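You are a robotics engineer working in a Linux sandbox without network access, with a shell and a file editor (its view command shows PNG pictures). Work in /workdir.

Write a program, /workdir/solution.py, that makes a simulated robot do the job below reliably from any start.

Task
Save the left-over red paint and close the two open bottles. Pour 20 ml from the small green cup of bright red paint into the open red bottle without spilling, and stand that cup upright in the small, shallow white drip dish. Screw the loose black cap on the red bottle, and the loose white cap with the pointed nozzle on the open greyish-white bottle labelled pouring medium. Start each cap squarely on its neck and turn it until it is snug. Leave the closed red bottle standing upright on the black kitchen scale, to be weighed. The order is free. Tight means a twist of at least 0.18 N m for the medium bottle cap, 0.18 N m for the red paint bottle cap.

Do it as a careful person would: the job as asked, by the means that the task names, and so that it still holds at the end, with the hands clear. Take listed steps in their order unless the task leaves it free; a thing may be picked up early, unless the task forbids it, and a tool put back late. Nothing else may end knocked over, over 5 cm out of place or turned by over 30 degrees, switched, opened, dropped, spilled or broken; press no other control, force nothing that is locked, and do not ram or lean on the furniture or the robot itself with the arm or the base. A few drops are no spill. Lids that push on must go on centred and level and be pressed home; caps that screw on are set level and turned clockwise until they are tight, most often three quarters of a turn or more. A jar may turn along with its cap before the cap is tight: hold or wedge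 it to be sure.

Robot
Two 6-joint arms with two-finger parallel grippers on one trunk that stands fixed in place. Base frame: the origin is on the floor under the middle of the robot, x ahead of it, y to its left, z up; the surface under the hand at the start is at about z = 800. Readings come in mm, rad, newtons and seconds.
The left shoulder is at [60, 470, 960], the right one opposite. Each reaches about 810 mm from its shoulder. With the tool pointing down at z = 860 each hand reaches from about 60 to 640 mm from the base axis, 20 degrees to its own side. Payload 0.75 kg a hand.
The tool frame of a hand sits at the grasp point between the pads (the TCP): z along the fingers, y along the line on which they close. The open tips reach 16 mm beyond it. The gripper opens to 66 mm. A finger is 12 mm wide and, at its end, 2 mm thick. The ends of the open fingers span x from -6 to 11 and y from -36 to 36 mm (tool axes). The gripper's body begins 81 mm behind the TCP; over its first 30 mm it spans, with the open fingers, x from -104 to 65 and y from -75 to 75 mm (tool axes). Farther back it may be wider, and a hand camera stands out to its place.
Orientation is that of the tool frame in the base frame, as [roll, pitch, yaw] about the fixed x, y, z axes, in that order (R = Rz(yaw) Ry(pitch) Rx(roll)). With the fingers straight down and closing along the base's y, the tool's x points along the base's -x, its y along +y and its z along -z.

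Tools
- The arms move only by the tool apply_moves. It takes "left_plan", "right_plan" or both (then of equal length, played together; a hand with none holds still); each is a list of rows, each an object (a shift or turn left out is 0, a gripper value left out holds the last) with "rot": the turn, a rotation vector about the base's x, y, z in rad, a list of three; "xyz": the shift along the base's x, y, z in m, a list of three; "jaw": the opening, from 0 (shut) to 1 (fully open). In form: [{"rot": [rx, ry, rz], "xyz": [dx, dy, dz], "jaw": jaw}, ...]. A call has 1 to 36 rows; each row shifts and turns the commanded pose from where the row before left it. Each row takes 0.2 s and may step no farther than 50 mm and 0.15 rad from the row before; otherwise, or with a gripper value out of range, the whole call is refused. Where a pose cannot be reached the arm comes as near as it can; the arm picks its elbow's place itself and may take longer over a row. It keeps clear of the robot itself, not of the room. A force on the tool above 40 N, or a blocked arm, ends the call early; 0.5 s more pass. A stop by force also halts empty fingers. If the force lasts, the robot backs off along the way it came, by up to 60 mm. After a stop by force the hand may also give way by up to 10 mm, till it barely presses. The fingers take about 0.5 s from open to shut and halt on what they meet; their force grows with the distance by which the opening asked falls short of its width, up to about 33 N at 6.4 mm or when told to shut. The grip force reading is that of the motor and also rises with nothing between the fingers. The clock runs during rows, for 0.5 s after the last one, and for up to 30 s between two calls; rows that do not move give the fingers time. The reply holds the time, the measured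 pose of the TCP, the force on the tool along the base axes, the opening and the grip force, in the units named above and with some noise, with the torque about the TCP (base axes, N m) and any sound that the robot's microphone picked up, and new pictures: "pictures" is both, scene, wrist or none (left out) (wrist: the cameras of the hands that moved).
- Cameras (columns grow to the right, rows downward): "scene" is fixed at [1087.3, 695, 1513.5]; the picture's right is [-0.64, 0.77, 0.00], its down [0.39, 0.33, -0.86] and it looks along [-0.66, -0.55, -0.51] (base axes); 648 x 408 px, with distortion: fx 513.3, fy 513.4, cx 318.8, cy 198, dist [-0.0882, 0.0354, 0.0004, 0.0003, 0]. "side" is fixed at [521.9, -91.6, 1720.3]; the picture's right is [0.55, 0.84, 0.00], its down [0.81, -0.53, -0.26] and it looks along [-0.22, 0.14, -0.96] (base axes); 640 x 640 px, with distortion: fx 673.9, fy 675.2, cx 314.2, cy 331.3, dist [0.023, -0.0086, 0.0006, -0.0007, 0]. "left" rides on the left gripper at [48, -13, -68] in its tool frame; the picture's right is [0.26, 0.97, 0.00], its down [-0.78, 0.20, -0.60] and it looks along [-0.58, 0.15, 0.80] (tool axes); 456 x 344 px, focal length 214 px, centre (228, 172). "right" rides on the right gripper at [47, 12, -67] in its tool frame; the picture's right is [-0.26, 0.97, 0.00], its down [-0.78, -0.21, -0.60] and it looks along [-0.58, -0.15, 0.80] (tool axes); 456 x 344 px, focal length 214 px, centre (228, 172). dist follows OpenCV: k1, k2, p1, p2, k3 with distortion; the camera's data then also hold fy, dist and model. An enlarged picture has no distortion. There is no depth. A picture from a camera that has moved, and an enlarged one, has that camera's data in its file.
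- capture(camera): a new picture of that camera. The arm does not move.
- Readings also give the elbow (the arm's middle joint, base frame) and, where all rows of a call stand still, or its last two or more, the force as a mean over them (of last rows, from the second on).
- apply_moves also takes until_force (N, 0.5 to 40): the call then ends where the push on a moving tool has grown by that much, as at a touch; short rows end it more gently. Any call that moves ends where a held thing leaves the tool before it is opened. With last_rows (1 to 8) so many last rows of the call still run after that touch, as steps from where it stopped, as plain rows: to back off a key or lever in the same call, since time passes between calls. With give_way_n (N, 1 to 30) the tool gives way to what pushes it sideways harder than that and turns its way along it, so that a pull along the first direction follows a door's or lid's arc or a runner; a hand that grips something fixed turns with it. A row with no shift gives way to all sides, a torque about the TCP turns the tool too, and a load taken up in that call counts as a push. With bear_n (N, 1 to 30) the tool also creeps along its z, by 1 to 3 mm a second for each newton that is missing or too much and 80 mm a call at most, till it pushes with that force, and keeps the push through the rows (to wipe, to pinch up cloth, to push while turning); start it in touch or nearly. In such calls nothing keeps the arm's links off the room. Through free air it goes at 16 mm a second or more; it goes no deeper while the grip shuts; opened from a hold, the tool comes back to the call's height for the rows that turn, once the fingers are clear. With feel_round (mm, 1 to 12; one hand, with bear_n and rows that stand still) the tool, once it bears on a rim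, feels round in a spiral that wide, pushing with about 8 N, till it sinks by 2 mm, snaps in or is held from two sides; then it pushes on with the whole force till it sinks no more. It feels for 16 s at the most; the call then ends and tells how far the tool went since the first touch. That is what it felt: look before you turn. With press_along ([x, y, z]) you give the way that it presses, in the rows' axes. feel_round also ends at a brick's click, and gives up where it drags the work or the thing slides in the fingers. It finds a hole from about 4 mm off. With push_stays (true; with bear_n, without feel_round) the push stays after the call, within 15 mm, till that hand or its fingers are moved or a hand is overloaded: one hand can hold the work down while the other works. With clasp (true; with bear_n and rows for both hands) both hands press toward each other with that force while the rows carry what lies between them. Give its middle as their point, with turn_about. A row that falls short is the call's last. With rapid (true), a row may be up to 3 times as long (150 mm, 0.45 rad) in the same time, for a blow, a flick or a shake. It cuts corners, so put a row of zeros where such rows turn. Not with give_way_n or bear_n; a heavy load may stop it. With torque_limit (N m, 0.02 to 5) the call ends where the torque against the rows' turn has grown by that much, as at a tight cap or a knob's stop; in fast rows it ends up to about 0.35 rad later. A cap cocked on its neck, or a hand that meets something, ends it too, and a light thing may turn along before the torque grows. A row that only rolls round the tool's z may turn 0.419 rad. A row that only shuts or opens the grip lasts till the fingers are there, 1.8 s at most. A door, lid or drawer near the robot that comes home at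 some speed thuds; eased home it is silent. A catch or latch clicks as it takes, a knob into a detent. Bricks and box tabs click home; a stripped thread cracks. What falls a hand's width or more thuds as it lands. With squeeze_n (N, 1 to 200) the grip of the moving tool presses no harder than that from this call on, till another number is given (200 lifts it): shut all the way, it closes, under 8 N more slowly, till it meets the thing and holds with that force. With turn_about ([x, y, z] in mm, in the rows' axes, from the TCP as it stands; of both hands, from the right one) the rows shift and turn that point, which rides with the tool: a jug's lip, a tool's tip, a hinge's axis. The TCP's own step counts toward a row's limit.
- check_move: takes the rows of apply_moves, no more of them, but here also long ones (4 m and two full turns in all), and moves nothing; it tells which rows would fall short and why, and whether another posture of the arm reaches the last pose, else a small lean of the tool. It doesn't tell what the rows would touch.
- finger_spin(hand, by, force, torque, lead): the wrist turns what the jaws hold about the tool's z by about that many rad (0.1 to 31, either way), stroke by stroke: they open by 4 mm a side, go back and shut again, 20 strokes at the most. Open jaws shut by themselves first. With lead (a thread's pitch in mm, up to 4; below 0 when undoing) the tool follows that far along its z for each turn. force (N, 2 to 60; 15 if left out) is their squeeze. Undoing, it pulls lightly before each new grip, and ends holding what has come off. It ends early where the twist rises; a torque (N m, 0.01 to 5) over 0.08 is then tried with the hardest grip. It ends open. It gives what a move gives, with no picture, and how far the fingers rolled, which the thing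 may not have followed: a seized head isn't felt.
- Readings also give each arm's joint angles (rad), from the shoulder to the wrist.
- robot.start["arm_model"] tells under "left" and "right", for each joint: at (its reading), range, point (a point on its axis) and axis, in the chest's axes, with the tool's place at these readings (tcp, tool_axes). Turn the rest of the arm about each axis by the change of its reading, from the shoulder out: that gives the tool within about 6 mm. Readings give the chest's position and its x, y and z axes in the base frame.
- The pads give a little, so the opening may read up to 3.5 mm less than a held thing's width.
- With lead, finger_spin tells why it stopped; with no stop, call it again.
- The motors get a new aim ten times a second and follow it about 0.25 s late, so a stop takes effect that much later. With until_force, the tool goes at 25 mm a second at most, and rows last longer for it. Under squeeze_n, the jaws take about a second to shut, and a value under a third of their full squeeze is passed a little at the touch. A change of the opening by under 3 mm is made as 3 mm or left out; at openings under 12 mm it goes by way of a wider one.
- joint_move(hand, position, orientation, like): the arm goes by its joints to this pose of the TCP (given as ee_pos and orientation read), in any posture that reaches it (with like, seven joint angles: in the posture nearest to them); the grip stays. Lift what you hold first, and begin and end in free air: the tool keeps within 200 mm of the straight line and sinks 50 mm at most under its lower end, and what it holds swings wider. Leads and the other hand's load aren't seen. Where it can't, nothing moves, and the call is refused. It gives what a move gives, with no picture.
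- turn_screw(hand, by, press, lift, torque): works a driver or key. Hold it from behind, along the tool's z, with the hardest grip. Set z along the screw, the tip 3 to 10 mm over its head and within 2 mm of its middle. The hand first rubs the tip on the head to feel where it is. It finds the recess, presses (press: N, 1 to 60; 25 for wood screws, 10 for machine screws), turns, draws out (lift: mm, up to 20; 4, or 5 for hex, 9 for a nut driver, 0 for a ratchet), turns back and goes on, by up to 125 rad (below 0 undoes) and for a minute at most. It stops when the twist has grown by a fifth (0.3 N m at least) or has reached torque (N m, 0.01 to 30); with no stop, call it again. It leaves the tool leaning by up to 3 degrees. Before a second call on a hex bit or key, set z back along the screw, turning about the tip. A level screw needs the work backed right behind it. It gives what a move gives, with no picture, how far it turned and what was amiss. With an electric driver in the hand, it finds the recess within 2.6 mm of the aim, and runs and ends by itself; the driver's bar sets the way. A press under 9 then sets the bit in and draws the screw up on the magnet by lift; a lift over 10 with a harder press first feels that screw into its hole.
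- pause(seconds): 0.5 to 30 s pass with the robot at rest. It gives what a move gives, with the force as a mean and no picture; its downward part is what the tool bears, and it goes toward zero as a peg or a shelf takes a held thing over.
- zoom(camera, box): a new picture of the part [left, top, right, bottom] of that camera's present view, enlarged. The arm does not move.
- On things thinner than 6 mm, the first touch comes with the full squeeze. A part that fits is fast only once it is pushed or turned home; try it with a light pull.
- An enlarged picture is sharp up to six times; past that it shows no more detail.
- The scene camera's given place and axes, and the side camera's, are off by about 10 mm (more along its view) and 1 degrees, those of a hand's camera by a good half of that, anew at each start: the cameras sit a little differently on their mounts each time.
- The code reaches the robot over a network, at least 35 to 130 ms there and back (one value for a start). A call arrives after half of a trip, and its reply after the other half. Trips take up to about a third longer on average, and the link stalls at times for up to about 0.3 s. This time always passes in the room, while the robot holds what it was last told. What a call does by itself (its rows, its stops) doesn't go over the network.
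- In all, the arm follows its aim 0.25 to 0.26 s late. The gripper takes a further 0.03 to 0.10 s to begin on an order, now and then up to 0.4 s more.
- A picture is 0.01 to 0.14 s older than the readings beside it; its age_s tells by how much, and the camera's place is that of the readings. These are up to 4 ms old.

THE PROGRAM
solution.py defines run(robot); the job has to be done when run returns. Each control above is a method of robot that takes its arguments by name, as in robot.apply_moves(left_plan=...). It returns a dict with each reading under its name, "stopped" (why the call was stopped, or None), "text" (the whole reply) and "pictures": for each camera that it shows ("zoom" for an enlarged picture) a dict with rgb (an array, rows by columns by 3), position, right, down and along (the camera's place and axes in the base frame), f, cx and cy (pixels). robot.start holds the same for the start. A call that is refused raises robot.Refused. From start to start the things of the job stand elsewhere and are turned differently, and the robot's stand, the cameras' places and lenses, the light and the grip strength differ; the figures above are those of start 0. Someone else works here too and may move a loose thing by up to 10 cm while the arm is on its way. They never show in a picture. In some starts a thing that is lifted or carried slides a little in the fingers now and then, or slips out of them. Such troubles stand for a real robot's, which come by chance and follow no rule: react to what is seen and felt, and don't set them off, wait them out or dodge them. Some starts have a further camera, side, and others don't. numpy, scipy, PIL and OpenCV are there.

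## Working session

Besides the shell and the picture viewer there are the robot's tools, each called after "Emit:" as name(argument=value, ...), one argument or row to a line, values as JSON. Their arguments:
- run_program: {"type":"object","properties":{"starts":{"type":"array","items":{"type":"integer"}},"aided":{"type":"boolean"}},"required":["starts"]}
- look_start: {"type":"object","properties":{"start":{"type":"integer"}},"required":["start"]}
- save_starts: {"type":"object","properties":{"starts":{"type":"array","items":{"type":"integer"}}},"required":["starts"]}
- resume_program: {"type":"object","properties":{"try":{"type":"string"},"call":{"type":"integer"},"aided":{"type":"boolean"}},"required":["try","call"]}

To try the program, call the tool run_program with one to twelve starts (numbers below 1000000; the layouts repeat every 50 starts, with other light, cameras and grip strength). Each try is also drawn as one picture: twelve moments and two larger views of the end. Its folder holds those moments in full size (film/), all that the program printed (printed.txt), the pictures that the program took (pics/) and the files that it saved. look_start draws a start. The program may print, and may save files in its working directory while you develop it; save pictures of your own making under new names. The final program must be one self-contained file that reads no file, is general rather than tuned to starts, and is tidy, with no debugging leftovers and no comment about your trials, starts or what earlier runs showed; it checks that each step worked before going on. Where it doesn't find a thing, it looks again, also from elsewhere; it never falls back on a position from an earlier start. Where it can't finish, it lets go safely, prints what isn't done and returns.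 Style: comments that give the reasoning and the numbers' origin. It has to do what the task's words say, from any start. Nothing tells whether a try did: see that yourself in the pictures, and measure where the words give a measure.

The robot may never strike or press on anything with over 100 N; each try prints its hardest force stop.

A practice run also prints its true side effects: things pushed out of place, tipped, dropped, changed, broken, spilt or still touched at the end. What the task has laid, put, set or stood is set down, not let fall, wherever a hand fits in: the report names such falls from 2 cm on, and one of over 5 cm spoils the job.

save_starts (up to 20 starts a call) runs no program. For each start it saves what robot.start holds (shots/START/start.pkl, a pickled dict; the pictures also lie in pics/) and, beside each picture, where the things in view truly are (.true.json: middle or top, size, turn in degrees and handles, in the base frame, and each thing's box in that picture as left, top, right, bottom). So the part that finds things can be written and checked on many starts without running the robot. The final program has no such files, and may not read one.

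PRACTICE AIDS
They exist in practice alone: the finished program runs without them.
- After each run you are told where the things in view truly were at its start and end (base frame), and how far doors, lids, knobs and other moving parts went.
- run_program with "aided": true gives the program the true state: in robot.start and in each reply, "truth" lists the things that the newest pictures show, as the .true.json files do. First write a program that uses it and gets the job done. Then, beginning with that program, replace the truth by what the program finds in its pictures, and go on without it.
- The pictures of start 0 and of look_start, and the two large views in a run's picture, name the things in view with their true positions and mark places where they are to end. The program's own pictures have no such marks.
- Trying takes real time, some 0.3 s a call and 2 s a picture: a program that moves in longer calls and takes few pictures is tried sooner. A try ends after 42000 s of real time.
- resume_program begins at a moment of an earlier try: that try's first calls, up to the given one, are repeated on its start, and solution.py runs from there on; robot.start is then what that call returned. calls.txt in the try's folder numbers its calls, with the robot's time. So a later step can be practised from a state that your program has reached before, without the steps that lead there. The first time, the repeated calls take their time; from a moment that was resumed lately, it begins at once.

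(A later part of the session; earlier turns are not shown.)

```bash
cd /workdir/dev/src; sed -n 55,92p 30_arm.py; cat 40_link.py 50_shape.py 55_things.py
```

```text
        q = min(options, key=lambda q: abs(q[3] - like[3]))
        if abs(q[4]) < 0.3:
            q = self.calmed(pose, q, like[3], 0.04 if slack else 0.1)
        return q if q is not None and (q > self.low + 0.1).all() and (q < self.high - 0.1).all() else None

    def trace(self, poses, like=None, slack=0.0):
        """Joint angles for poses in a row, or None if one is out of reach or a joint would jump."""
        path = []
        for pose in poses:
            q = self.inverse(pose, like, slack)
            if q is None or like is not None and abs(q - like).max() > 1:
                return None
            path.append(q)
            like = q
        return path

    def calmed(self, pose, q, roll, lean):
        """With the wrist nearly straight, the least lean to the side would spin the forearm. This
        keeps its roll, at the price of a lean of the tool (rad, at most)."""
        change = q[3] - roll
        q = np.r_[q[:3], roll, q[4] * np.cos(change), wrap(q[5] + change)]
        weight, keep = 1 / np.repeat([0.05, 0.01], 3), np.diag([0, 0, 0, 1 / 0.05 ** 2, 0, 0])
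        for _ in range(3):
            J = self.jacobian(q) * weight[:, None]
            q = q + np.linalg.solve(J.T @ J + keep, J.T @ (pose.minus(self.forward(q)) * weight) - keep @ (q - roll))
        miss = pose.minus(self.forward(q))
        return q if norm(miss[:3]) < 0.3 and norm(miss[3:]) < lean else None


class Posture:
    """The room that an arm takes up at given joint angles and opening."""

    # The hand behind its fingers, as boxes (low and high corner, tool frame) measured on pictures of
    # it: the fingers' rail, the camera, the motor with the block on its stalk, and the wrist.
    BOXES = np.array([[(-21, -76, -99), (21, 76, -73)], [(15, -28, -96), (66, 28, -69)],
                      [(-116, -26, -139), (20, 26, -96)], [(-30, -30, -230), (30, 30, -133)]], float)
    SKIN = np.concatenate([np.stack(np.meshgrid(*[np.linspace(a, b, int((b - a) / 25) + 2) for a, b in zip(*box)]),
                                    -1).reshape(-1, 3) for box in BOXES])
# ---------------------------------------------------------------- the robot and its cameras

def survey_joints(arm):
    """Postures high above everything, looking at the table from different sides so that each joint's
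    offset shows. They are given for the left hand (place, tilt, roll) and mirrored for the right."""
    for (x, y, z), tilt, roll in [((330, 250, 1070), -0.35, 0.0), ((360, 90, 1070), 0.0, 1.3),
                                  ((540, 130, 1080), 0.6, -2.5), ((400, 30, 1100), 0.9, -2.7)]:
        place = np.array([x, y * arm.kin.side, z])
        yield arm.kin.inverse(Pose(place, tool_axes(bearing(place - arm.kin.shoulder), tilt, roll * arm.kin.side)))


class Link:
    """The robot's controls, with the newest readings kept."""

    def __init__(self, robot):
        self.robot, self.readings = robot, dict(robot.start)

    def call(self, control, **arguments):
        reply = getattr(self.robot, control)(**arguments)
        self.readings.update(reply)
        return reply


class Eyes:
    """Pictures with true camera poses, all in one frame that agrees with the arms."""

    def __init__(self, link, arms):
        self.link, self.arms = link, arms
        pictures = link.robot.start["pictures"]
        self.lens = {name: View(picture) for name, picture in pictures.items()}
        self.fixed = {name: self.lens[name].pose for name in ("side", "scene") if name in pictures}
        # The brightest large areas in each camera's picture are the table's pale cloth and paper.
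        self.white = {name: np.percentile(view.rgb.mean(2), 85) for name, view in self.lens.items()}
        self.table, self.ready = None, False

    def camera_pose(self, name):
        return self.fixed[name] if name in self.fixed else self.arms[name].cal.camera(self.arms[name].read_joints())

    def take(self, name, box=None):
        if box is None:
            view = View(self.link.call("capture", camera=name)["pictures"][name])
        else:
            view = View(self.link.call("zoom", camera=name, box=[int(round(b)) for b in box])["pictures"]["zoom"])
        view.name, view.postures = name, [arm.posture for arm in self.arms.values()]
        view.white = self.white[name]
        if name in self.fixed:
            view.pose = self.fixed[name]
        else:
            arm = self.arms[name]
            view.joints = arm.read_joints(view.pose * arm.cal.mount.inverse())
            view.pose = arm.cal.camera(view.joints)
        return view

    def close_up(self, name, point, radius):
        """An enlarged picture of the ball of that radius about a point, or None if out of view."""
        lens = self.lens[name]
        lens.pose = self.camera_pose(name)
        depth = (point - lens.pose.p) @ lens.pose.axis
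        middle = lens.pixels(point)
        if depth < 20 or not lens.inside(middle):
            return None
        # Past six times an enlargement shows nothing more.
        half = np.clip(lens.f * radius / depth / lens.size.min(), 1 / 12, 0.5) * lens.size
        middle = np.clip(middle, half, lens.size - half)
        return self.take(name, np.r_[middle - half, middle + half])

    def quarters(self, name):
        w, h = self.lens[name].size / 2
        return [self.take(name, (x, y, x + w, y + h)) for x in (0, w) for y in (0, h)]

    def look(self, arm):
        """A hand's picture; where it shows enough of the table, it also improves the calibration."""
        view = self.take(arm.name)
        fit = self.table.locate(view, (2, 0.01))
        if fit:
            arm.cal.anchor(view.joints, view.pose, fit[0])
            view.pose = arm.cal.camera(view.joints)
        return view

    def overview(self):
        return [view for name in self.fixed for view in self.quarters(name)]

    def survey(self):
        """Maps the table from a fixed camera, then finds that camera's true pose and both arms'
        errors together, from hand pictures in different postures."""
        source = next(iter(self.fixed))
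        for arm in self.arms.values():
            arm.reset(arm.parking)
        tiles = self.quarters(source)
        self.table = TableMap(tiles)
        views, leans = {name: [] for name in self.arms}, {name: [] for name in self.arms}
        for name, arm in self.arms.items():
            for q in survey_joints(arm):
                arm.swing(q)
                view = self.take(name)
                fit = self.table.locate(view, (12, 0.05))
                if fit:
                    arm.cal.add(view.joints, view.pose, fit[0])
                    views[name].append(view)
                    leans[name].append(np.linalg.solve(fit[0] + 1e-6 * np.eye(6), fit[1]))
            arm.swing(arm.parking)
            if len(views[name]) < 2:
                raise Trouble(f"the {name} hand's camera doesn't recognise the table")
        left, right = self.arms["left"].cal, self.arms["right"].cal
        spread = np.repeat([12, 0.017], 3)  # as stated for the fixed cameras

        def misfit(x):
            return np.r_[left.misfit(x[:16], np.array(leans["left"]) @ x[32:]),
                         right.misfit(x[16:32], np.array(leans["right"]) @ x[32:]), x[32:] / spread]
        x = least_squares(misfit, np.zeros(38), x_scale=np.r_[left.SPREAD, right.SPREAD, spread], max_nfev=20).x
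        left.x, right.x = x[:16], x[16:32]
        self.fixed[source] = self.fixed[source].plus(x[32:])
        for tile in tiles:
            tile.pose = self.fixed[source]
        self.table = TableMap(tiles)
        for name, arm in self.arms.items():
            arm.cal.sightings = []
            for view in views[name]:
                view.pose = arm.cal.camera(view.joints)
                fit = self.table.locate(view, (2, 0.01))
                if fit:
                    arm.cal.add(view.joints, view.pose, fit[0])
                    self.table.add(view)
            arm.cal.refit()
        for name in list(self.fixed)[1:]:
            view = self.take(name)
            if self.table.locate(view, (12, 0.02)):
                self.fixed[name] = view.pose
                tiles += self.quarters(name)
            else:
                del self.fixed[name]
        self.ready = True
        return tiles + views["left"] + views["right"]


# ---------------------------------------------------------------- shapes and their outlines

class Shape:
    """A thing about an upright axis, with its origin in the middle of its foot. The profile lists
    (radius, height) from the foot up; a radius may be a list for equal steps round the axis.
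    Creases are the indices of those corners that show as a line also when seen face on."""

    ANGLES = np.arange(72) * 2 * np.pi / 72

    def __init__(self, profile, creases):
        self.profile, self.creases = profile, creases
        corners = [(np.interp(self.ANGLES, np.arange(np.size(r)) * 2 * np.pi / np.size(r), np.atleast_1d(r),
                              period=2 * np.pi), z) for r, z in profile]
        rings, self.crease = [corners[0]], [0 in creases]
        for k, ((r0, z0), (r1, z1)) in enumerate(zip(corners, corners[1:]), 1):
            parts = int(abs(z1 - z0) / 2.5) + 1
            rings += [(r0 + t * (r1 - r0), z0 + t * (z1 - z0)) for t in np.arange(1, parts + 1) / parts]
            self.crease += [False] * (parts - 1) + [k in creases]
        self.radii, self.heights = np.array([r for r, _ in rings]), np.array([z for _, z in rings], float)
        self.mesh = np.stack([self.radii * np.cos(self.ANGLES), self.radii * np.sin(self.ANGLES),
                              self.heights[:, None] + 0 * self.radii], -1)
        self.height, self.radius = self.heights.max(), self.radii.max()
        # Points on the wall and across the top, some 12 mm apart, for keeping clear of it.
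        rings = self.mesh[:, ::max(1, int(140 / self.radius))]
        lid = rings[-1] * np.array([[k, k, 1] for k in (0.25, 0.5, 0.75)])[:, None]
        self.skin = np.r_[rings[:-2:3], rings[-2:], lid].reshape(-1, 3)

    def topped(self, cap, level):
        """This shape with a cap on it, whose foot is at that level."""
        below = [(r, z) for r, z in self.profile if z < level]
        below.append((np.interp(level, self.heights, self.radii[:, 0]), level))
        return Shape(below + [(r, z + level) for r, z in cap.profile], [k + len(below) for k in cap.creases])

    def depth(self, points):
        """How far points lie inside the side wall (below 0: outside); far out above or below."""
        z = points[..., 2]
        ring = np.interp(z, self.heights, np.arange(len(self.heights)))
        column = np.round(np.arctan2(points[..., 1], points[..., 0]) / self.ANGLES[1]).astype(int) % 72
        low = np.minimum(ring.astype(int), len(self.heights) - 2)
        radius = self.radii[low, column] + (ring - low) * (self.radii[low + 1, column] - self.radii[low, column])
        return np.minimum(radius - norm(points[..., :2]), np.minimum(z, self.height - z))

    def outline(self, eye):
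        """The pieces of line that an eye at that place sees: their middles and their vectors."""
        around, along = np.roll(self.mesh, -1, 1) - self.mesh, np.diff(self.mesh, axis=0)
        facing = (np.cross(around[:-1] + around[1:], along) * (eye - self.mesh[:-1])).sum(-1) > 0
        below = np.r_[np.full((1, 72), eye[2] < 0), facing]
        above = np.r_[facing, np.full((1, 72), eye[2] > self.height)]
        level = (below != above) | (below | above) & np.array(self.crease)[:, None]
        upright = (facing != np.roll(facing, 1, 1)) & (along[..., 2] > 0)
        points = np.r_[(self.mesh + around / 2)[level], (self.mesh[:-1] + along / 2)[upright]]
        vectors = np.r_[around[level], along[upright]]
        seen = ~self.hides(points, eye)
        return points[seen], vectors[seen]

    def hides(self, points, eye):
        steps = np.linspace(0, 1, 40)[1:, None, None] ** 1.5 * 1.1 * max(self.height, 2 * self.radius)
        return (self.depth(points + steps * unit(eye - points)) > 0.5).any(0)


def edge_strengths(view, points, vectors, offsets, grain):
    """How strong an edge the picture has across each piece of line, at offsets (mm) from it: from
    0 to 1, and about a half for a step of 6 %. Also gives the directions of those offsets."""
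    across = unit(np.cross(vectors, points - view.pose.p))
    scale = view.f / np.median((points - view.pose.p) @ view.pose.axis)  # pixels a mm
    blur = max(0.6 * grain * scale, 0.7)
    tones = np.log(cv2.GaussianBlur(view.rgb.astype(np.float32), None, blur) + 20)
    pixels = view.pixels(points[:, None] + offsets[:, None] * across[:, None])
    slope = np.gradient(sample(tones, pixels), offsets, axis=1)
    step = 2.5 * blur / scale * norm(slope) / np.sqrt(3)
    # Only the crests count, or the broad flanks of a strong edge would outweigh a faint one.
    crest = step / np.maximum(maximum_filter1d(step, 7, axis=1), 1e-6)
    return step / (step + 0.06) * crest ** 2 * view.inside(pixels), across


def fit_outline(shape, pose, views, spread, hidden):
    """Shifts and turns a shape, by up to twice the spread along and about its own axes, till its
    outline lies on the pictures' edges. hidden(points, view) tells what other things cover.
    Returns the pose and the mean strength of the edges under the outline."""
    guess, spread = pose, np.array(spread, float)
    free = spread > 0
    lever = np.repeat([1, max(shape.radius, shape.height / 2)], 3)
    reach = 2 * spread
    for _ in range(8):
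        grain = max((reach * lever).max() / 10, 0.2)
        offsets = np.arange(-30, 31) * grain / 2
        strengths, moves, weights = [], [], []
        for view in views:
            points, vectors = shape.outline(pose.inverse().at(view.pose.p))
            placed = pose.at(points)
            keep = ~hidden(placed, view)
            if keep.sum() < 10:
                continue
            strength, across = edge_strengths(view, placed[keep], vectors[keep] @ pose.R.T, offsets, grain)
            across = across @ pose.R
            strengths.append(strength)
            moves.append(np.c_[across, np.cross(points[keep], across)][:, free])
            weights.append(norm(np.cross(vectors[keep] @ pose.R.T, unit(placed[keep] - view.pose.p))))
        if not strengths:
            return guess, 0.0
        strengths, moves, weights = map(np.concatenate, (strengths, moves, weights))
        weights /= weights.sum()
        rows = np.arange(len(moves))
        off = (guess.inverse() * pose).minus(Pose([0, 0, 0]))[free]

        def score(x):
            at = np.clip(x @ moves.T / (grain / 2) + 30, 0, 59.999)
            low = at.astype(int)
            fits = (strengths[rows, low] * (low + 1 - at) + strengths[rows, low + 1] * (at - low)) @ weights
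            return fits - 0.003 * (((x + off) / spread[free]) ** 2).sum(-1), fits
        best, random = np.zeros(free.sum()), np.random.default_rng(0)
        for width in (1, 0.3, 0.1, 0.03):
            tries = np.r_[[best], best + width * reach[free] * random.uniform(-1, 1, (250 * free.sum(), free.sum()))]
            best = tries[score(tries)[0].argmax()]
        x = np.zeros(6)
        x[free] = best
        pose = pose * Pose(x[:3], turn(x[3:]))
        if grain <= 0.2:
            break
        reach = reach / 2.5
    return pose, score(best)[1]


def bottle_shape(radius, shoulder, neck, collar, height):
    """A round shoulder leads from the body to the neck, whose wall is 1.5 mm thick."""
    arc = np.linspace(0, 1.25, 5)
    dome = zip(radius - (radius - neck) * (1 - np.cos(arc)) / (1 - np.cos(arc[-1])),
               shoulder + (collar - shoulder) * np.sin(arc) / np.sin(arc[-1]))
    return Shape([(radius - 2, 0), (radius, 3), *dome, (neck, height), (neck - 1.5, height)], [7, 8])


def cup_shape():
    """A paper cone with a pinched spout along x and a rolled rim 2 mm thick."""
    rim = np.array([33.8, 32.1, 29.9, 27.6, 25.5, 24.7, 25.5, 26.3, 26.7, 26.9, 27.0, 27.1,
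                    27.1, 27.1, 27.2, 27.2, 27.1, 27.0, 26.9, 26.8, 26.7, 26.6, 26.5, 26.4,
                    26.1, 25.4, 24.5, 23.3, 22.0, 20.4, 18.7, 18.7, 20.7, 23.0, 26.3, 30.6])
    wall = [(22.1 + 5 * z / 52 + (rim - 26.7) * (z / 52) ** 1.3, z) for z in (0, 13, 26, 39, 52)]
    return Shape(wall + [(rim + 2.1, 52.6), (rim + 2.1, 53.4), (rim, 53.6)], [6, 7])


def slab_shape(length, width, corner, height):
    """A plate with rounded corners on a recessed foot, its length along x."""
    arc = np.linspace(0, np.pi / 2, 30)
    x, y = length / 2 - corner * (1 - np.cos(arc)), width / 2 - corner * (1 - np.sin(arc))
    x, y = np.r_[np.full(30, x[0]), x, np.linspace(x[-1], 0, 30)], np.r_[np.linspace(0, y[0], 30), y, np.full(30, y[-1])]
    radii = np.interp(np.arccos(abs(np.cos(Shape.ANGLES))), np.arctan2(y, x), np.hypot(x, y))
    return Shape([(radii - 14, 0), (radii, height - 4), (radii, height)], [2])


class Thing:
    """Something on the table: its shape, the kinds of colour that it shows, how high above its foot
    the fingertips go to grip it and with what force (N), and its pose once that is known."""

    def __init__(self, name, shape, tones, grip=None, squeeze=None):
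        self.name, self.shape, self.tones, self.grip, self.squeeze = name, shape, tones, grip, squeeze
        self.rest, self.home = None, None  # its pose when standing, and where the robot first took it from
        # The arm that holds it, its pose in that tool's frame and the opening with which it was gripped.
        self.carrier, self.held, self.width = None, None, None
        self.joined = False  # a cap that is on its bottle

    @property
    def pose(self):
        return self.carrier.pose * self.held if self.carrier else self.rest

    @pose.setter
    def pose(self, pose):
        if self.carrier:
            self.held = self.carrier.pose.inverse() * pose
        else:
            self.rest = pose

    @property
    def round(self):
        return np.ptp(self.shape.radii, axis=1).max() < 0.1

    def put_on(self, cap, level):
        """Makes a cap part of this bottle, its foot at that level. A neck that served as a grip is
        covered then, and the cap serves instead."""
        if self.grip > level - 5:
            self.grip = level + cap.grip
        self.shape = self.shape.topped(cap.shape, level)
        cap.rest, cap.carrier, cap.joined = None, None, True

    def hides(self, points, eye):
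        local = self.pose.inverse()
        return self.shape.hides(local.at(points), local.at(eye))


DISH_FLOOR = 4.0  # how far the cup stands above the table in the dish


def job_things():
    """The most striking come first. All sizes were measured on calibrated close-ups, in mm. The
    medium's body leaves only 3 mm a side between the open fingers, so it is taken by the neck;
    the paper cup is taken as lightly as will carry it."""
    return [
        Thing("scale", slab_shape(220, 170, 22, 18), ["dark"]),
        Thing("red bottle", bottle_shape(26.4, 117, 14.85, 138, 149.4), ["red", "dark"], 100, 20),
        Thing("cup", cup_shape(), ["red", "green"], 17, 8),
        Thing("black cap", Shape([(17.9, 0), (17.9, 15.4), (17.4, 15.9)], [2]), ["dark", "red"], 4, 15),
        Thing("medium bottle", bottle_shape(30.0, 121, 15.6, 144, 160), ["pale"], 146.5, 25),
        Thing("white cap", Shape([(18.7, 0), (18.7, 14.8), (18.1, 15.4), (7.7, 15.4), (4.2, 28.4), (2.4, 47.6)],
                                 [2, 3, 5]), ["pale"], 4, 15),
        Thing("dish", Shape([(26.6, 0), (27.7, 11), (26.4, 11)], [1]), ["pale"]),
    ]
```

```bash
cd /workdir/dev/src; cat 60_find.py 65_scale.py
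```

```text
# ---------------------------------------------------------------- finding things

def edge_field(view):
    """Edge strengths (0 to 1) as vectors at twice the edges' angles, so that clutter cancels out."""
    if not hasattr(view, "edges"):
        scale = view.f / max(view.pose.p[2] - TABLE_Z, 150)  # pixels a mm, roughly
        blur = max(0.7, 0.6 * scale)
        tones = np.log(cv2.GaussianBlur(view.rgb.astype(np.float32), None, blur) + 20)
        gy, gx = np.gradient(tones * (2.5 * blur / np.sqrt(3)), axis=(0, 1))
        xx, yy, xy = (gx * gx).sum(2), (gy * gy).sum(2), (gx * gy).sum(2)
        step = np.sqrt(xx + yy) + 1e-4
        field = np.stack([xx - yy, 2 * xy], -1) / (step * (step + 0.06))[..., None]
        view.edges = cv2.GaussianBlur(field.astype(np.float32), None, scale)
    return view.edges


def edge_scores(shape, pose, shifts, views, hidden=None):
    """For each shift of a shape, how well the pictures' edges run along its outline, and how much
    of the outline is in sight (1 for each picture that shows all of it)."""
    total, sight = np.zeros(len(shifts)), np.zeros(len(shifts))
    for view in views:
        if not view.inside(view.pixels(pose.at(shape.mesh[[0, -1], ::18]) + shifts[::37, None, None])).any():
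            continue
        points, vectors = shape.outline(pose.inverse().at(view.pose.p))
        points, vectors = (a[::len(a) // 60 + 1] for a in (pose.at(points), vectors @ pose.R.T))
        tangent = view.pixels(points + vectors) - view.pixels(points)
        weight, angle = norm(tangent) / norm(tangent).sum(), 2 * np.arctan2(tangent[:, 1], tangent[:, 0])
        if hidden:
            weight[hidden(points, view)] = 0
        pixels = view.pixels(points + shifts[:, None])
        inside = view.inside(pixels)
        along = -(sample(edge_field(view), pixels) * np.c_[np.cos(angle), np.sin(angle)]).sum(-1)
        total += along * inside @ weight
        sight += inside @ weight
    return total, sight


def tone_share(thing, pose, views, hidden):
    """The share of a thing's visible part that has one of its kinds of colour."""
    points = pose.at((thing.shape.mesh[::len(thing.shape.mesh) // 10 + 1, ::6] * [0.75, 0.75, 0.9]).reshape(-1, 3))
    hits = []
    for view in views:
        seen = points[~hidden(points, view)]
        if len(seen):
            rgb = sample(view.rgb, view.pixels(seen)) / view.white + 0.02
            r, g, b = rgb.T
            # The red paint has five times as much red as green or blue, the pink ones about twice.
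            kinds = {"red": r > 2.8 * np.maximum(g, b), "green": (g > 1.25 * r) & (g > b), "dark": rgb.max(1) < 0.45,
                     "pale": (rgb.mean(1) > 0.45) & (rgb.min(1) > 0.75 * rgb.max(1))}
            hits += list(np.any([kinds[tone] for tone in thing.tones], 0))
    return np.mean(hits) if hits else 0.0


# The part of the table that the hands can reach, as two corners.
REACH = (200, -500), (800, 500)


class World:
    """Where the things are, kept up to date from pictures."""

    # Likeness runs from about 0.3 to 0.7 for a thing that is there, and stays under 0.22 for clutter.
    # Between the black fingers, and before the robot's dark trunk, far less of an outline shows.
    SURE, SURE_HELD = 0.24, 0.09

    def __init__(self, eyes):
        self.eyes = eyes
        self.things = {thing.name: thing for thing in job_things()}

    def others(self, *but):
        return [thing for thing in self.things.values() if thing not in but and thing.pose is not None]

    def hider(self, thing):
        def hidden(points, view):
            eye, out = view.pose.p, ~view.inside(view.pixels(points))
            for body in view.postures + self.others(thing, self.things["scale"]):
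                if not out.all():
                    out[~out] = body.hides(points[~out], eye)
            return out
        return hidden

    def on_surface(self, places, thing=None):
        """The places, put at the height of the table, the scale or, for the cup, the dish's floor."""
        scale, dish, places = self.things["scale"], self.things["dish"], np.array(places, float)
        places[..., 2] = TABLE_Z + scale.shape.height - 1
        above = scale.pose is not None and scale.shape.depth(scale.pose.inverse().at(places)) > 0
        places[..., 2] = TABLE_Z + scale.shape.height * above
        if thing is self.things["cup"] and dish.pose:
            places[..., 2] += DISH_FLOOR * (norm((places - dish.pose.p)[..., :2]) < 7)
        return places

    def cup_in_dish(self):
        """The dish leaves the cup 4 mm of play; a cup on its rim would be farther off."""
        cup, dish = self.things["cup"], self.things["dish"]
        return bool(cup.rest and dish.pose and not cup.carrier and norm((cup.pose.p - dish.pose.p)[:2]) < 7)

    def clutter(self):
        """The other cups, the canvas and the tools begin some 10 cm beyond the scale. They aren't told
        apart: all there counts as taken up to a cup's height, save round the things of the job."""
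        if not self.things["scale"].pose:
            return np.zeros((0, 3))
        x, y = np.meshgrid(self.things["scale"].pose.p[0] + np.arange(220, 400, 25), np.arange(-500, 500, 25))
        points = np.stack([x, y, 0 * x + TABLE_Z + 55], -1).reshape(-1, 3)
        standing = [thing.rest.p for thing in self.others()]
        return points[norm((points[:, None] - standing)[..., :2]).min(1) > 80]

    def likeness(self, thing, pose, views):
        """How much the pictures look as if the thing had that pose, and how much of it is in sight."""
        hidden = self.hider(thing)
        (total,), (sight,) = edge_scores(thing.shape, pose, np.zeros((1, 3)), views, hidden)
        return total / (sight + 0.3) * min(1, tone_share(thing, pose, views, hidden) / 0.7), sight

    def search(self, thing, views, low, high):
        """Looks for a standing thing between two corners; says whether it was found."""
        steps = np.arange(-48.0, 49, 4)
        shifts = np.stack(np.meshgrid(steps, steps, [0], indexing="ij"), -1).reshape(-1, 3)
        known, thing.pose = thing.pose, None
        # The scale's outline only matches within a few degrees; most likely it stands square.
        for yaws in [[0], np.radians(np.arange(-87, 90, 6))][:1 + (thing.name == "scale")]:
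            peaks = []
            for x, y, yaw in product(np.arange(low[0] + 50, high[0], 100), np.arange(low[1] + 50, high[1], 100), yaws):
                middle = np.array([x, y, TABLE_Z])
                places = self.on_surface(middle + shifts, thing)
                total, sight = edge_scores(thing.shape, Pose(middle, rot_z(yaw)), places - middle, views)
                score = (total / (sight + 1)).reshape(len(steps), -1)
                peaks += [(score.flat[k], Pose(places[k], rot_z(yaw)))
                          for k in np.flatnonzero(score == maximum_filter(score, 9))]
            poses = [pose for _, pose in sorted(peaks, key=lambda peak: -peak[0])[:12] if self.room_for(thing, pose)]
            poses = sorted(poses, key=lambda pose: -self.likeness(thing, pose, views)[0])[:2]
            if thing.name == "cup":
                poses = [max((pose * Pose([0, 0, 0], rot_z(a)) for a in np.radians(np.arange(0, 360, 20))),
                             key=lambda turned: self.likeness(thing, turned, views)[0]) for pose in poses]
            if thing.round and known:
                poses = [Pose(pose.p, known.R) for pose in poses]
            poses = [self.fit(thing, pose, views, 3) for pose in poses]
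            scores = [self.likeness(thing, pose, views)[0] for pose in poses]
            if max(scores, default=0) > self.SURE:
                thing.pose = poses[np.argmax(scores)]
                return True
        thing.pose = known
        return False

    def room_for(self, thing, pose):
        """Two things can't stand in one place, save the cup in the dish and whatever is on the scale."""
        return all(norm((pose.p - other.pose.p)[:2]) > 0.6 * (thing.shape.radius + other.shape.radius)
                   for other in self.others(thing, self.things["scale"])
                   if {thing.name, other.name} != {"cup", "dish"} and thing.name != "scale")

    def fit(self, thing, pose, views, doubt):
        """The pose of a standing thing, refined by up to twice the doubt (mm)."""
        give = bool(thing.carrier)  # a hand that holds it on the table may still make it lean
        spread = [doubt, doubt, 0.7 * give, 0.01 * give, 0.01 * give, 0 if thing.round else 2 * doubt / thing.shape.radius]
        return fit_outline(thing.shape, pose, views, spread, self.hider(thing))[0]

    def find_all(self, views, look_closer):
        """Finds every thing that isn't where it was. look_closer() gives pictures from elsewhere."""
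        def found():
            return (thing.pose and self.likeness(thing, thing.pose, views)[0] > self.SURE
                    or self.search(thing, views, *REACH))
        for thing in self.things.values():
            if self.in_the_open(thing) and not found():
                views = views + look_closer()
                if not found():
                    raise Trouble(f"the {thing.name} is not seen standing anywhere in reach")

    def in_the_open(self, thing):
        """Not in a hand, not screwed on a bottle, and not covered by the cup."""
        return not (thing.carrier or thing.joined or thing is self.things["dish"] and self.cup_in_dish())

    def refresh(self, arm, needed=None):
        """Checks with a hand's camera and the fixed ones that nothing has been moved, and follows what
        has. Says whether anything had, by more than a close look at the needed thing would make good."""
        views = [self.eyes.look(arm)] + [self.eyes.take(name) for name in self.eyes.fixed]
        moved = False
        for thing in filter(self.in_the_open, self.things.values()):
            before = thing.pose
            likeness, sight = self.likeness(thing, before, views)
            if sight > 0.5 and likeness < 1.1 * self.SURE:
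                if self.search(thing, views, before.p - 150, before.p + 150):
                    change = thing.pose.minus(before)
                    moved |= norm(change[:3]) > 10 or norm(change[3:]) > 0.2
                elif thing is needed and likeness < self.SURE:
                    raise Trouble(f"the {thing.name} is no longer where it was")
        return moved

    def close_ups(self, thing, arms):
        middle, radius = thing.pose.at(UP * thing.shape.height / 2), np.hypot(thing.shape.height / 2, thing.shape.radius)
        cameras = [arm.name for arm in arms] + list(self.eyes.fixed)
        return [view for view in (self.eyes.close_up(name, middle, radius + 12) for name in cameras) if view]

    def measure(self, thing, *arms):
        """Refines a standing thing's place from close-ups."""
        views = self.close_ups(thing, arms)
        pose = self.fit(thing, Pose(self.on_surface(thing.pose.p, thing), rot_z(bearing(thing.pose.R[:, 0]))), views, 3)
        if self.likeness(thing, pose, views)[0] < self.SURE:
            raise Trouble(f"the {thing.name} is not seen standing where it should")
        thing.pose = pose

    def measure_held(self, thing, *arms):
        """Refines how a thing lies in the fingers: nearly as gripped, or slid and turned between them."""
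        views, guess, hidden = self.close_ups(thing, arms), thing.pose, self.hider(thing)
        twist = 0 if thing.round else 1
        near = [1.2, 1.2, 1.2, 0.025, 0.025, 0.025 * twist]
        pose = fit_outline(thing.shape, guess, views, near, hidden)[0]
        far = fit_outline(thing.shape, guess, views, [4, 4, 6, 0.12, 0.12, 0.1 * twist], hidden)[0]
        far = fit_outline(thing.shape, far, views, near, hidden)[0]
        likeness = [self.likeness(thing, each, views)[0] for each in (pose, far)]
        if max(likeness) < self.SURE_HELD:
            raise Trouble(f"the {thing.name} is not seen between the fingers")
        thing.pose = far if likeness[1] > 1.15 * likeness[0] else pose


# ---------------------------------------------------------------- the scale's display

# Places on the scale, from the middle of its foot; the display (60 x 24 mm) is at the robot's end.
DISPLAY, PAN = np.array([-88.0, 0, 18]), np.array([18.0, 0, 18])

# The display's figures 0 to 9, each 11 x 14.4 mm, as ink (0 to 9) in 7 x 9 cells.
FIGURES = """
    0389840 0168500 0489840 0489850 0004870 1888882 0279840 4888885 0589850 0489840
    1873692 2879500 3963792 3973693 0018880 2952221 1884692 2444594 2961594 2973792
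    3940294 2329500 2410493 2310394 0076780 2940000 3930110 0000770 3940394 4930295
    4930196 0029500 0001782 0014781 0481780 3978860 5947740 0004920 1784781 4930296
    4930196 0029500 0017940 0039840 1830780 3863694 5974793 0018600 0587861 1985896
    4930196 0029500 0288300 0001495 6833883 0000197 5930295 0059200 4930296 0266396
    2950394 0029500 1882000 4620196 7888998 3510296 3930295 0088000 5920197 1310394
    0785881 2459743 5976663 3985794 0000780 3975793 1884792 0197000 3973694 1985881
    0168720 3766674 4777774 0378740 0000560 0378730 0268730 0174000 0378740 0378620"""


def read_display(view, scale):
    """The grams that a picture shows on the scale with that pose, or None. With the bottle on it they
    have three figures; asking for all three keeps a partly hidden number from being misread."""
    def standard(cells):
        return unit(cells - cells.mean(-1, keepdims=True) + 1e-6)
    # The display and its surroundings, 5 values a mm and upright as seen from the robot.
    right, down = np.meshgrid(np.arange(-34, 34, 0.2), np.arange(-18, 16, 0.2))
    pixels = view.pixels(scale.at(np.stack([-down, -right, 0 * right], -1) + DISPLAY))
    grey = sample(view.rgb.astype(np.float32).mean(2), pixels)
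    # Ink is what is darker than its surroundings and under 5 mm wide, which holds under a glare too.
    ink = cv2.morphologyEx(cv2.GaussianBlur(grey, None, 1.5), cv2.MORPH_BLACKHAT, np.ones((25, 25)))
    cells = cv2.blur(ink, (8, 8))
    figures = np.array([list(word) for word in FIGURES.split()], float).reshape(9, 10, 7).swapaxes(0, 1)
    figures = standard(figures.reshape(10, 63))
    shifts = np.array(list(product(np.arange(-4.8, 5, 0.4), repeat=2)))  # for the errors of the poses
    grid = np.stack(np.meshgrid((np.arange(7) + 0.5) * 11 / 7, (np.arange(9) + 0.5) * 1.6), -1).reshape(63, 2)
    corners = np.array([(7.4 + 11 * k, 6.8) for k in range(3)])  # the number and its "g" are centred together
    match = standard(sample(cells, 5 * (shifts[:, None, None] + corners[:, None] + grid))) @ figures.T
    best = match[match.max(2).sum(1).argmax()]
    second, first = np.sort(best)[:, -2:].T
    if first.min() < 0.82 or (first - second).min() < 0.02:  # the right figure scores over 0.9 in a sharp picture
        return None
    return int(best.argmax(1) @ [100, 10, 1])
```

```bash
cd /workdir/dev/src; cat 70_plan.py
```

```text
# ---------------------------------------------------------------- planning

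# Things travel this high above what they stand on: more than the arm sags on its way, and so low
# that a thing which slips has no real fall.
HOVER = 20.0
AROUND = np.radians(np.arange(0, 360, 20))
TILTS = (0, 0.3, -0.3, 0.6, -0.6, 0.9, -0.9)
PAD, TIPS = np.array([0, 0, 9.0]), np.array([[-3, 0, 16], [8.5, 0, 16]])  # in the tool's frame
STROKE = 2.7  # the wrist rolls this far (rad) to either side of its middle; its stops are at 3.0

# A way to have a hand at a thing: the thing's pose, the tool's in the thing's frame, and the joint
# angles with the hand drawn back from it.
Stance = namedtuple("Stance", "cost arm pose grip joints")
# Where a bottle is capped (None: where it stands) and by which arms; fetch(pose) gives a stance at
# the cap that keeps clear of the bottle and its holder.
WorkPlace = namedtuple("WorkPlace", "cost place holder turner fetch")


def by_cost(options):
    return sorted(filter(None, options), key=lambda option: option[0])


def cheapest(options):
    return next(iter(by_cost(options)), None)


def grip_pose(height, azimuth, tilt):
    """The tool's pose in a thing's frame: the pads on its axis, the fingers' lowest corner at that height."""
    R = tool_axes(azimuth, tilt)
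    return Pose(UP * (height - ((TIPS - PAD) @ R[2]).min()) - R @ PAD, R)


def drawn_back(thing, grip):
    """The grip, moved back along the fingers till their tips are 20 mm above or beside the thing."""
    above = (thing.shape.height + 20 - grip.at(TIPS)[:, 2].min()) / max(-grip.axis[2], 0.01)
    beside = (thing.shape.radius + 32) / max(norm(grip.axis[:2]), 0.01)
    return grip.shifted(-grip.axis * max(40, min(above, beside)))


def strain(q):
    """A cost for a rolled forearm, a nearly straight wrist and a wrist near the end of its roll."""
    return 0.5 * abs(q[3]) + 3 * max(0, 0.4 - abs(q[4])) + 0.1 * abs(q[5]) + 2 * max(0, abs(q[5]) - 2.6)


def change(q, like):
    """A cost for turning the wrist's joints, and for bending the wrist over to the other side."""
    return 0.15 * abs(q - like)[3:].sum() + 2 * (q[4] * like[4] < 0)


class Room:
    """What an arm must keep clear of: the table, the other arm, the things (but for some) and more points."""

    def __init__(self, world, arm, but=(), more=()):
        self.arm, self.kin = arm, arm.kin
        arms = [other.posture.points() for other in world.eyes.arms.values() if other is not arm]
        things = [thing.pose.at(thing.shape.skin) for thing in world.others(*but)]
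        self.cloud = np.concatenate([*things, *arms, *more, world.clutter()])

    def clearance(self, q, gap, load=None, grip=None):
        posture = Posture(self.kin, q, gap)
        least = min(np.min(posture.distances(self.cloud)), posture.tool.at(Posture.SKIN)[:, 2].min() - TABLE_Z)
        if load:
            least = min(least, -load.shape.depth((grip * posture.tool.inverse()).at(self.cloud)).max())
        return least

    def inward(self, pose):
        return -heading(bearing(pose.p - self.kin.shoulder))

    def stance(self, thing, pose, grip):
        """Rates a grip on a thing at a pose, with the ways in and up; None if it won't do."""
        tool, back = pose * grip, pose * drawn_back(thing, grip)
        poses = [back, tool.shifted((back.p - tool.p) / 2), tool, tool.shifted(UP * (HOVER + 10))]
        path = self.kin.trace(poses, slack=10)
        if path is None or Posture(self.kin, path[2], OPEN).distances(pose.at(thing.shape.skin))[1].min() < 8:
            return None
        clear = min(self.clearance(q, OPEN) for q in path)
        if clear < 7:
            return None
        stretched = self.kin.inverse(poses[3], slack=30) is None
        cost = strain(path[2]) + 0.6 * norm(grip.axis[:2]) + 0.5 * stretched + 4 * max(0, 1 - clear / 30) ** 2
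        return Stance(cost, self.arm, pose, grip, path[0])

    def grips(self, thing, pose, tilts=TILTS, height=None):
        """All stances at a standing thing, the best first. The cup's wall is only parallel across its
        spout, and up to half a radian on from there, away from the deeper of its two dents."""
        azimuths = (bearing(pose.R.T @ (pose.p - self.kin.shoulder)) + AROUND if thing.round
                    else np.add.outer([0, np.pi], [0, -0.25, -0.5]).ravel())
        return by_cost(self.stance(thing, pose, grip_pose(height or thing.grip, azimuth, tilt))
                       for azimuth, tilt in product(azimuths, tilts))

    def puts(self, thing, grip, like, place, yaws=AROUND):
        """All stances that stand a gripped thing at a place, coming from joint angles like; the best first."""
        stances = filter(None, (self.stance(thing, Pose(place, rot_z(yaw)), grip) for yaw in yaws))
        return by_cost(stance._replace(cost=stance.cost + change(stance.joints, like)) for stance in stances)

    def route(self, goal):
        """Joint angles by which the empty hand swings to a goal: straight, or rising at either end."""
        def raised(q):
            tool = self.kin.forward(q)
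            for up, back in ((80, 0), (0, 70), (80, 70), (170, 0), (170, 70), (170, 140), (260, 70), (260, 160)):
                yield self.kin.inverse(tool.shifted(UP * up + self.inward(tool) * back), q)

        def clear(a, b):
            steps = int(abs(b - a) @ [25, 25, 20, 8, 10, 6]) + 2  # about every 20 mm
            return min(min(self.clearance(q, gap), self.kin.forward(q).p[2] - TABLE_Z - 20)
                       for q in np.linspace(a, b, steps))
        start, gap = self.arm.joints, self.arm.gap
        wanted = min(25, clear(start, start) - 3, clear(goal, goal) - 3)
        ends = [[(q, clear(end, q)) for q in [end, *raised(end)] if q is not None] for end in (start, goal)]
        best = min(5, wanted - 1), None
        for (a, out), (b, into) in sorted(product(*ends), key=lambda o: norm(o[0][0] - start) + norm(o[1][0] - goal)):
            least = min(out, into) if min(out, into) <= best[0] else min(out, into, clear(a, b))
            if least > best[0]:
                best = least, [q for q in (a, b) if q is not start and q is not goal] + [goal]
                if least >= wanted:
                    break
        if best[1] is None:
            raise Trouble(f"the {self.arm.name} hand has no free way")
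        return best[1]

    def carry(self, thing, grip, start, like, goal):
        """Tool poses by which a gripped thing goes upright and as low as it can, from the tool's pose
        start with joint angles like these, to its own pose goal; or None."""
        def clear(path):
            return min(self.clearance(q, OPEN - 12, thing, grip) for q in path)

        def raised(pose, top):
            """Near the end of its reach the arm can only rise by drawing in."""
            poses = [pose.shifted(UP * (top - pose.p[2]) + self.inward(pose) * back) for back in (0, 40, 80, 120)]
            return next((pose for pose in poses if self.kin.inverse(pose, like, 5) is not None), poses[0])
        goal = goal * grip
        first, last = self.kin.inverse(start, like), self.kin.inverse(goal, like)
        if first is None or last is None:
            return None
        aside, wanted = np.cross(UP, heading(bearing(goal.p - start.p))), min(20, clear([first, last]) - 3)
        best = min(3, wanted - 1), None
        for lift, detour in sorted(product((0, 30, 60, 110, 170), (0, 50, -50, 100, -100, 150, -150)),
                                   key=lambda way: way[0] + 0.4 * abs(way[1])):
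            up, over = (raised(end, max(start.p[2], goal.p[2]) + lift) for end in (start, goal))
            middle = self.arm.between(up, over, 0.5).shifted(aside * detour)
            # Where the short way round would cross the wrist's stop, the thing is turned the long way.
            halfway = self.kin.inverse(middle, like)
            round_about = halfway is None or abs(halfway[5] - (first[5] + last[5]) / 2) > np.pi / 2
            corners = [start, up, *[Pose(middle.p, rot_z(np.pi * round_about) @ middle.R)] * bool(detour or round_about),
                       over, goal]
            legs, path = [(a, b) for a, b in zip(corners, corners[1:]) if norm(b.minus(a)) > 0.01], [first]
            for a, b in legs:
                leg = path and self.arm.straight(a, b, 75, path[-1])
                path = leg and path + leg
            if path and clear(path) > best[0]:
                best = clear(path), [b for _, b in legs]
                if best[0] > wanted:
                    break
        return best[1]

    def delivery(self, thing, grip, start, like, place, yaws=AROUND):
        """The best stance for standing a gripped thing at a place that also has a way to it; or None."""
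        for stance in self.puts(thing, grip, like, place, yaws)[:4]:
            if self.carry(thing, grip, start, like, stance.pose.shifted(UP * HOVER)) is not None:
                return stance
        return None


class Pouring:
    """How the cup is held to the bottle. Tipped toward its spout, the paint creeps out at the dents
    beside it; so it goes over the round side of the rim."""

    LIP = np.array([-27.9, 0, 53.6])
    # What the cup holds (ml) up to its lip at a tilt (degrees): its cone's volume, less 13 % for the wall.
    TILT = np.array([20, 28, 36, 40, 44, 48, 52, 56, 60, 64, 68, 72, 76, 80, 84])
    HOLDS = 0.87 * np.array([75.6, 67, 57.5, 52.2, 46.4, 39.9, 33.3, 27, 21.3, 16.1, 11.5, 7.6, 4.2, 1.6, 0])

    def __init__(self, bottle, azimuth):
        self.bottle, self.azimuth = bottle, azimuth

    def cup(self, degrees):
        """The cup's pose at a tilt. The paint clings to the wall and drops some 10 mm behind the lip,
        so the lip goes 8 mm past the mouth's middle, as low as leaves the wall 4 mm off the neck.
        Nearly upright, the cup can't get that far and keeps back."""
        shape, tilt = self.bottle.shape, np.radians(degrees)
        cos, sin = np.cos(tilt + 0.096), np.sin(tilt + 0.096)  # of the wall, which flares by 5 in 52
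        gap = 4 + 4 * max(0, 1 - tilt / 0.5)
        radii, below = shape.radii[-18:, 0], shape.height - shape.heights[-18:]
        high = np.clip((gap + (radii[-2] + 8) * cos) / sin, 8, 28)
        across = min(8, (((high + below) * sin - gap) / max(cos, 0.01) - radii).min())
        R = rot_z(self.azimuth) @ rot_y(tilt) @ rot_z(np.pi)
        lip = self.bottle.pose.at(UP * shape.height) + heading(self.azimuth) * across + UP * high
        return Pose(lip - R @ self.LIP, R)

    def ready(self):
        """Where the cup arrives and leaves: a little back from the bottle."""
        return self.cup(0).shifted(UP * 10 - heading(self.azimuth) * 20)

    def tilt_for(self, degrees, ml):
        """The tilt at which ml more have run out than at the given one."""
        return np.interp(ml - np.interp(degrees, self.TILT, self.HOLDS), -self.HOLDS, self.TILT)


class Planner:
    """Chooses hands, grips and places."""

    def __init__(self, world):
        self.world = world
        self.scale, self.cup, self.red, self.dish = map(world.things.get, ("scale", "cup", "red bottle", "dish"))
        # The strip beside the scale, as far as the things stand, is free table; its edge is 4 cm farther out.
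        y = [thing.pose.p[1] for thing in world.others()]
        self.strip = self.scale.pose.p[0] + np.arange(-105, 100, 20), np.arange(min(y) - 20, max(y), 20)

    def free_arms(self):
        return [arm for arm in self.world.eyes.arms.values() if not arm.load]

    def spots(self, thing):
        """Free places for a thing on the strip; near and roomy ones first."""
        return self.free(thing, np.array([(x, y, TABLE_Z) for x, y in product(*self.strip)]), thing.pose.p, 20)

    def free(self, thing, places, near, margin):
        """Those of the places that leave a margin (mm) round the thing, by their nearness and room."""
        cloud = Room(self.world, thing.carrier or self.free_arms()[0], [thing]).cloud
        cloud = cloud[cloud[:, 2] < TABLE_Z + 250]
        room = norm(places[:, None, :2] - cloud[:, :2]).min(1) - thing.shape.radius
        order = np.argsort(norm(places - near) + 3 * np.maximum(0, 3 * margin - room))
        return [place for place in places[order[room[order] > margin]] if self.world.on_surface(place)[2] == TABLE_Z]

    def transfer(self, thing, pose, place, yaws=AROUND):
        """The best stance in which to take a thing at a pose, so as to stand it at a place."""
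        options = []
        for arm in self.free_arms():
            room, costs = Room(self.world, arm, [thing]), [np.inf]
            for pick in room.grips(thing, pose):
                puts = pick.cost < min(costs) and room.puts(thing, pick.grip, pick.joints, place, yaws)
                if puts:
                    costs.append(pick.cost + puts[0].cost)
                    options.append((costs[-1], room, pick))
        for cost, room, pick in by_cost(options)[:6]:
            if room.delivery(thing, pick.grip, pose.shifted(UP * HOVER) * pick.grip, pick.joints, place, yaws):
                return pick._replace(cost=cost)
        return None

    def stopover(self, thing, plan):
        """A place on the table, and a choice of turns, to which a thing can be brought and from which
        plan(pose) has a way, also if it ends up a little off; or None."""
        options = []
        for place in self.spots(thing)[::3][:20]:
            for yaw in [bearing(thing.pose.R[:, 0])] if thing.round else AROUND[::3]:
                onward = plan(Pose(place, rot_z(yaw)))
                yaws = AROUND if thing.round else [yaw]
                there = onward and self.transfer(thing, thing.pose, place, yaws)
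                if there:
                    options.append((onward.cost + there.cost, place, yaws))
            if len(options) > 3:
                break
        return cheapest(options)[1:] if options else None

    def out_of_the_way(self, thing):
        """The bottle that stands nearest to a thing, and a place well away from it; or None."""
        bottles = [(norm(other.pose.p - thing.pose.p), other) for other in self.world.others(thing)
                   if other.shape.height > 100 and not other.carrier]
        if bottles and cheapest(bottles)[0] < 200:
            bottle = cheapest(bottles)[1]
            for place in [place for place in self.spots(bottle) if norm(place - thing.pose.p) > 200][:30:3]:
                if self.transfer(bottle, bottle.pose, place):
                    return bottle, place
        return None

    def pouring(self, room, grip, start, like):
        """For a grip on the cup, the best direction to pour in: (cost, pouring, joint angles), or None."""
        options = []
        for azimuth in AROUND:
            pouring = Pouring(self.red, azimuth)
            cups = [pouring.ready()] + [pouring.cup(degrees) for degrees in range(0, 85, 12)]
            path = room.kin.trace([cup * grip for cup in cups], slack=15)
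            clear = min(room.clearance(q, 50) for q in path) if path else 0
            if clear > 8:
                cost = (max(strain(q) for q in path[3:]) + 0.3 * abs(np.diff(path, axis=0))[:, 3].sum()
                        + change(path[0], like) + 3 * max(0, 1 - clear / 20) ** 2 + 2 * (path[0][4] * path[-1][4] < 0))
                options.append((cost, pouring, path))
        return next((option for option in by_cost(options)[:3]
                     if room.carry(self.cup, grip, start, like, option[1].ready()) is not None), None)

    def pour_grip(self, pose):
        """The best stance at the cup for pouring; better if it also reaches the dish."""
        options = []
        for arm in self.free_arms():
            room = Room(self.world, arm, [self.cup])
            for pick in room.grips(self.cup, pose):
                if options and pick.cost > cheapest(options).cost:
                    break
                pour = self.pouring(room, pick.grip, pose.shifted(UP * HOVER) * pick.grip, pick.joints)
                if pour:
                    puts = room.puts(self.cup, pick.grip, pour[2][0], self.dish.pose.p)
                    options.append(pick._replace(cost=pick.cost + pour[0] + min([4] + [put.cost for put in puts])))
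        return cheapest(options)

    def lookouts(self, arm, pourer, path):
        """Joint angles at which a hand's camera sees the scale's display while the other pours, each
        from another direction than those before, since a lamp may be mirrored in it."""
        postures = [Posture(pourer.kin, q, 50) for q in path]
        room = Room(self.world, arm, more=[posture.points() for posture in postures])
        corners = self.scale.pose.at(DISPLAY + np.array(list(product((-16, 16), (-36, 0, 36), [0]))))
        middle, lens, tried = corners.mean(0), self.world.eyes.lens[arm.name], []
        for distance, z, swing, tilt in product((200, 260, 320, 380), (1050, 1120), (0, 0.35, -0.35), (0.3, 0.6, 0.9)):
            azimuth = bearing(middle - arm.kin.shoulder) + swing
            place = middle - heading(azimuth) * distance + UP * (z - middle[2])
            q = arm.kin.inverse(Pose(place, tool_axes(azimuth, tilt)), slack=15)
            if q is None or strain(q) > 1 or room.clearance(q, OPEN) < 50:
                continue
            lens.pose = arm.kin.forward(q) * arm.cal.seat()
            eye, screens = lens.pose.p, postures + [Posture(arm.kin, q, 60), *self.world.others(self.scale, self.cup)]
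            if (lens.inside(lens.pixels(corners), 25).all() and all(unit(eye - middle) @ old < 0.97 for old in tried)
                    and not any(screen.hides(corners, eye).any() for screen in screens)):
                tried.append(unit(eye - middle))
                yield q

    def side_hold(self, arm, bottle, pose):
        """A grip on the bottle's body from the side: nearly level, so that the other hand can turn
        above it, and so high that the camera clears the table."""
        return cheapest(Room(self.world, arm, [bottle]).grips(bottle, pose, [1.48], 76))

    def cap_grip(self, arm, cap, but, more, pose):
        """A cap is turned about the tool's axis, so it has to be taken from straight above."""
        return cheapest(Room(self.world, arm, [cap, *but], more).grips(cap, pose, [0]))

    @staticmethod
    def on_neck(arm, cap, foot):
        """The upright tool's pose on a cap with its foot there, the wrist wound back for a full stroke."""
        return Pose(foot + UP * grip_pose(cap.grip, 0, 0).p[2], tool_axes(bearing(foot - arm.kin.shoulder), 0, -STROKE))

    def work_places(self, bottle, cap):
        """For either way of sharing the work, the best place at which one hand can hold the bottle while
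        the other turns the cap; best where the bottle stands, and where the cap can be fetched as it lies."""
        best, arms = [], self.free_arms()
        places = [bottle.pose.p] * int(bottle.pose.p[2] < TABLE_Z + 5) + self.spots(bottle)
        for holder, turner in (arms, arms[::-1]):
            around, options = Room(self.world, turner, [bottle, cap]), []
            for place in places:
                pose = Pose(place, bottle.pose.R)
                top = self.on_neck(turner, cap, pose.at(UP * bottle.shape.height))
                path = turner.kin.trace([top.shifted(UP * (cap.shape.height + 5)), top.shifted(UP * -14)], slack=8)
                hold = path and len(options) < 30 and self.side_hold(holder, bottle, pose)
                if not hold or min(around.clearance(path[1] + turner.roll(angle), 50) for angle in range(6)) < 20:
                    continue
                holding = Posture(holder.kin, holder.kin.inverse(pose * hold.grip, hold.joints), 60)
                fetch = partial(self.cap_grip, turner, cap, [bottle], [pose.at(bottle.shape.skin), holding.points()])
                pick, moved = cap.pose and fetch(cap.pose), norm(place - bottle.pose.p)
                cost = hold.cost + (pick.cost if pick else 3) + moved / 300 + 2 * (moved > 0)
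                options.append(WorkPlace(cost, place if moved else None, holder, turner, fetch))
            # A bottle that can't get there in one move goes by way of another place.
            best.append(next((work for work in by_cost(options)[:6]
                              if work.place is None or self.transfer(bottle, bottle.pose, work.place)),
                             options and cheapest(options)._replace(cost=cheapest(options).cost + 3)))
        if not any(best):
            raise Trouble(f"there is no room to work on the {bottle.name}")
        return by_cost(best)
```

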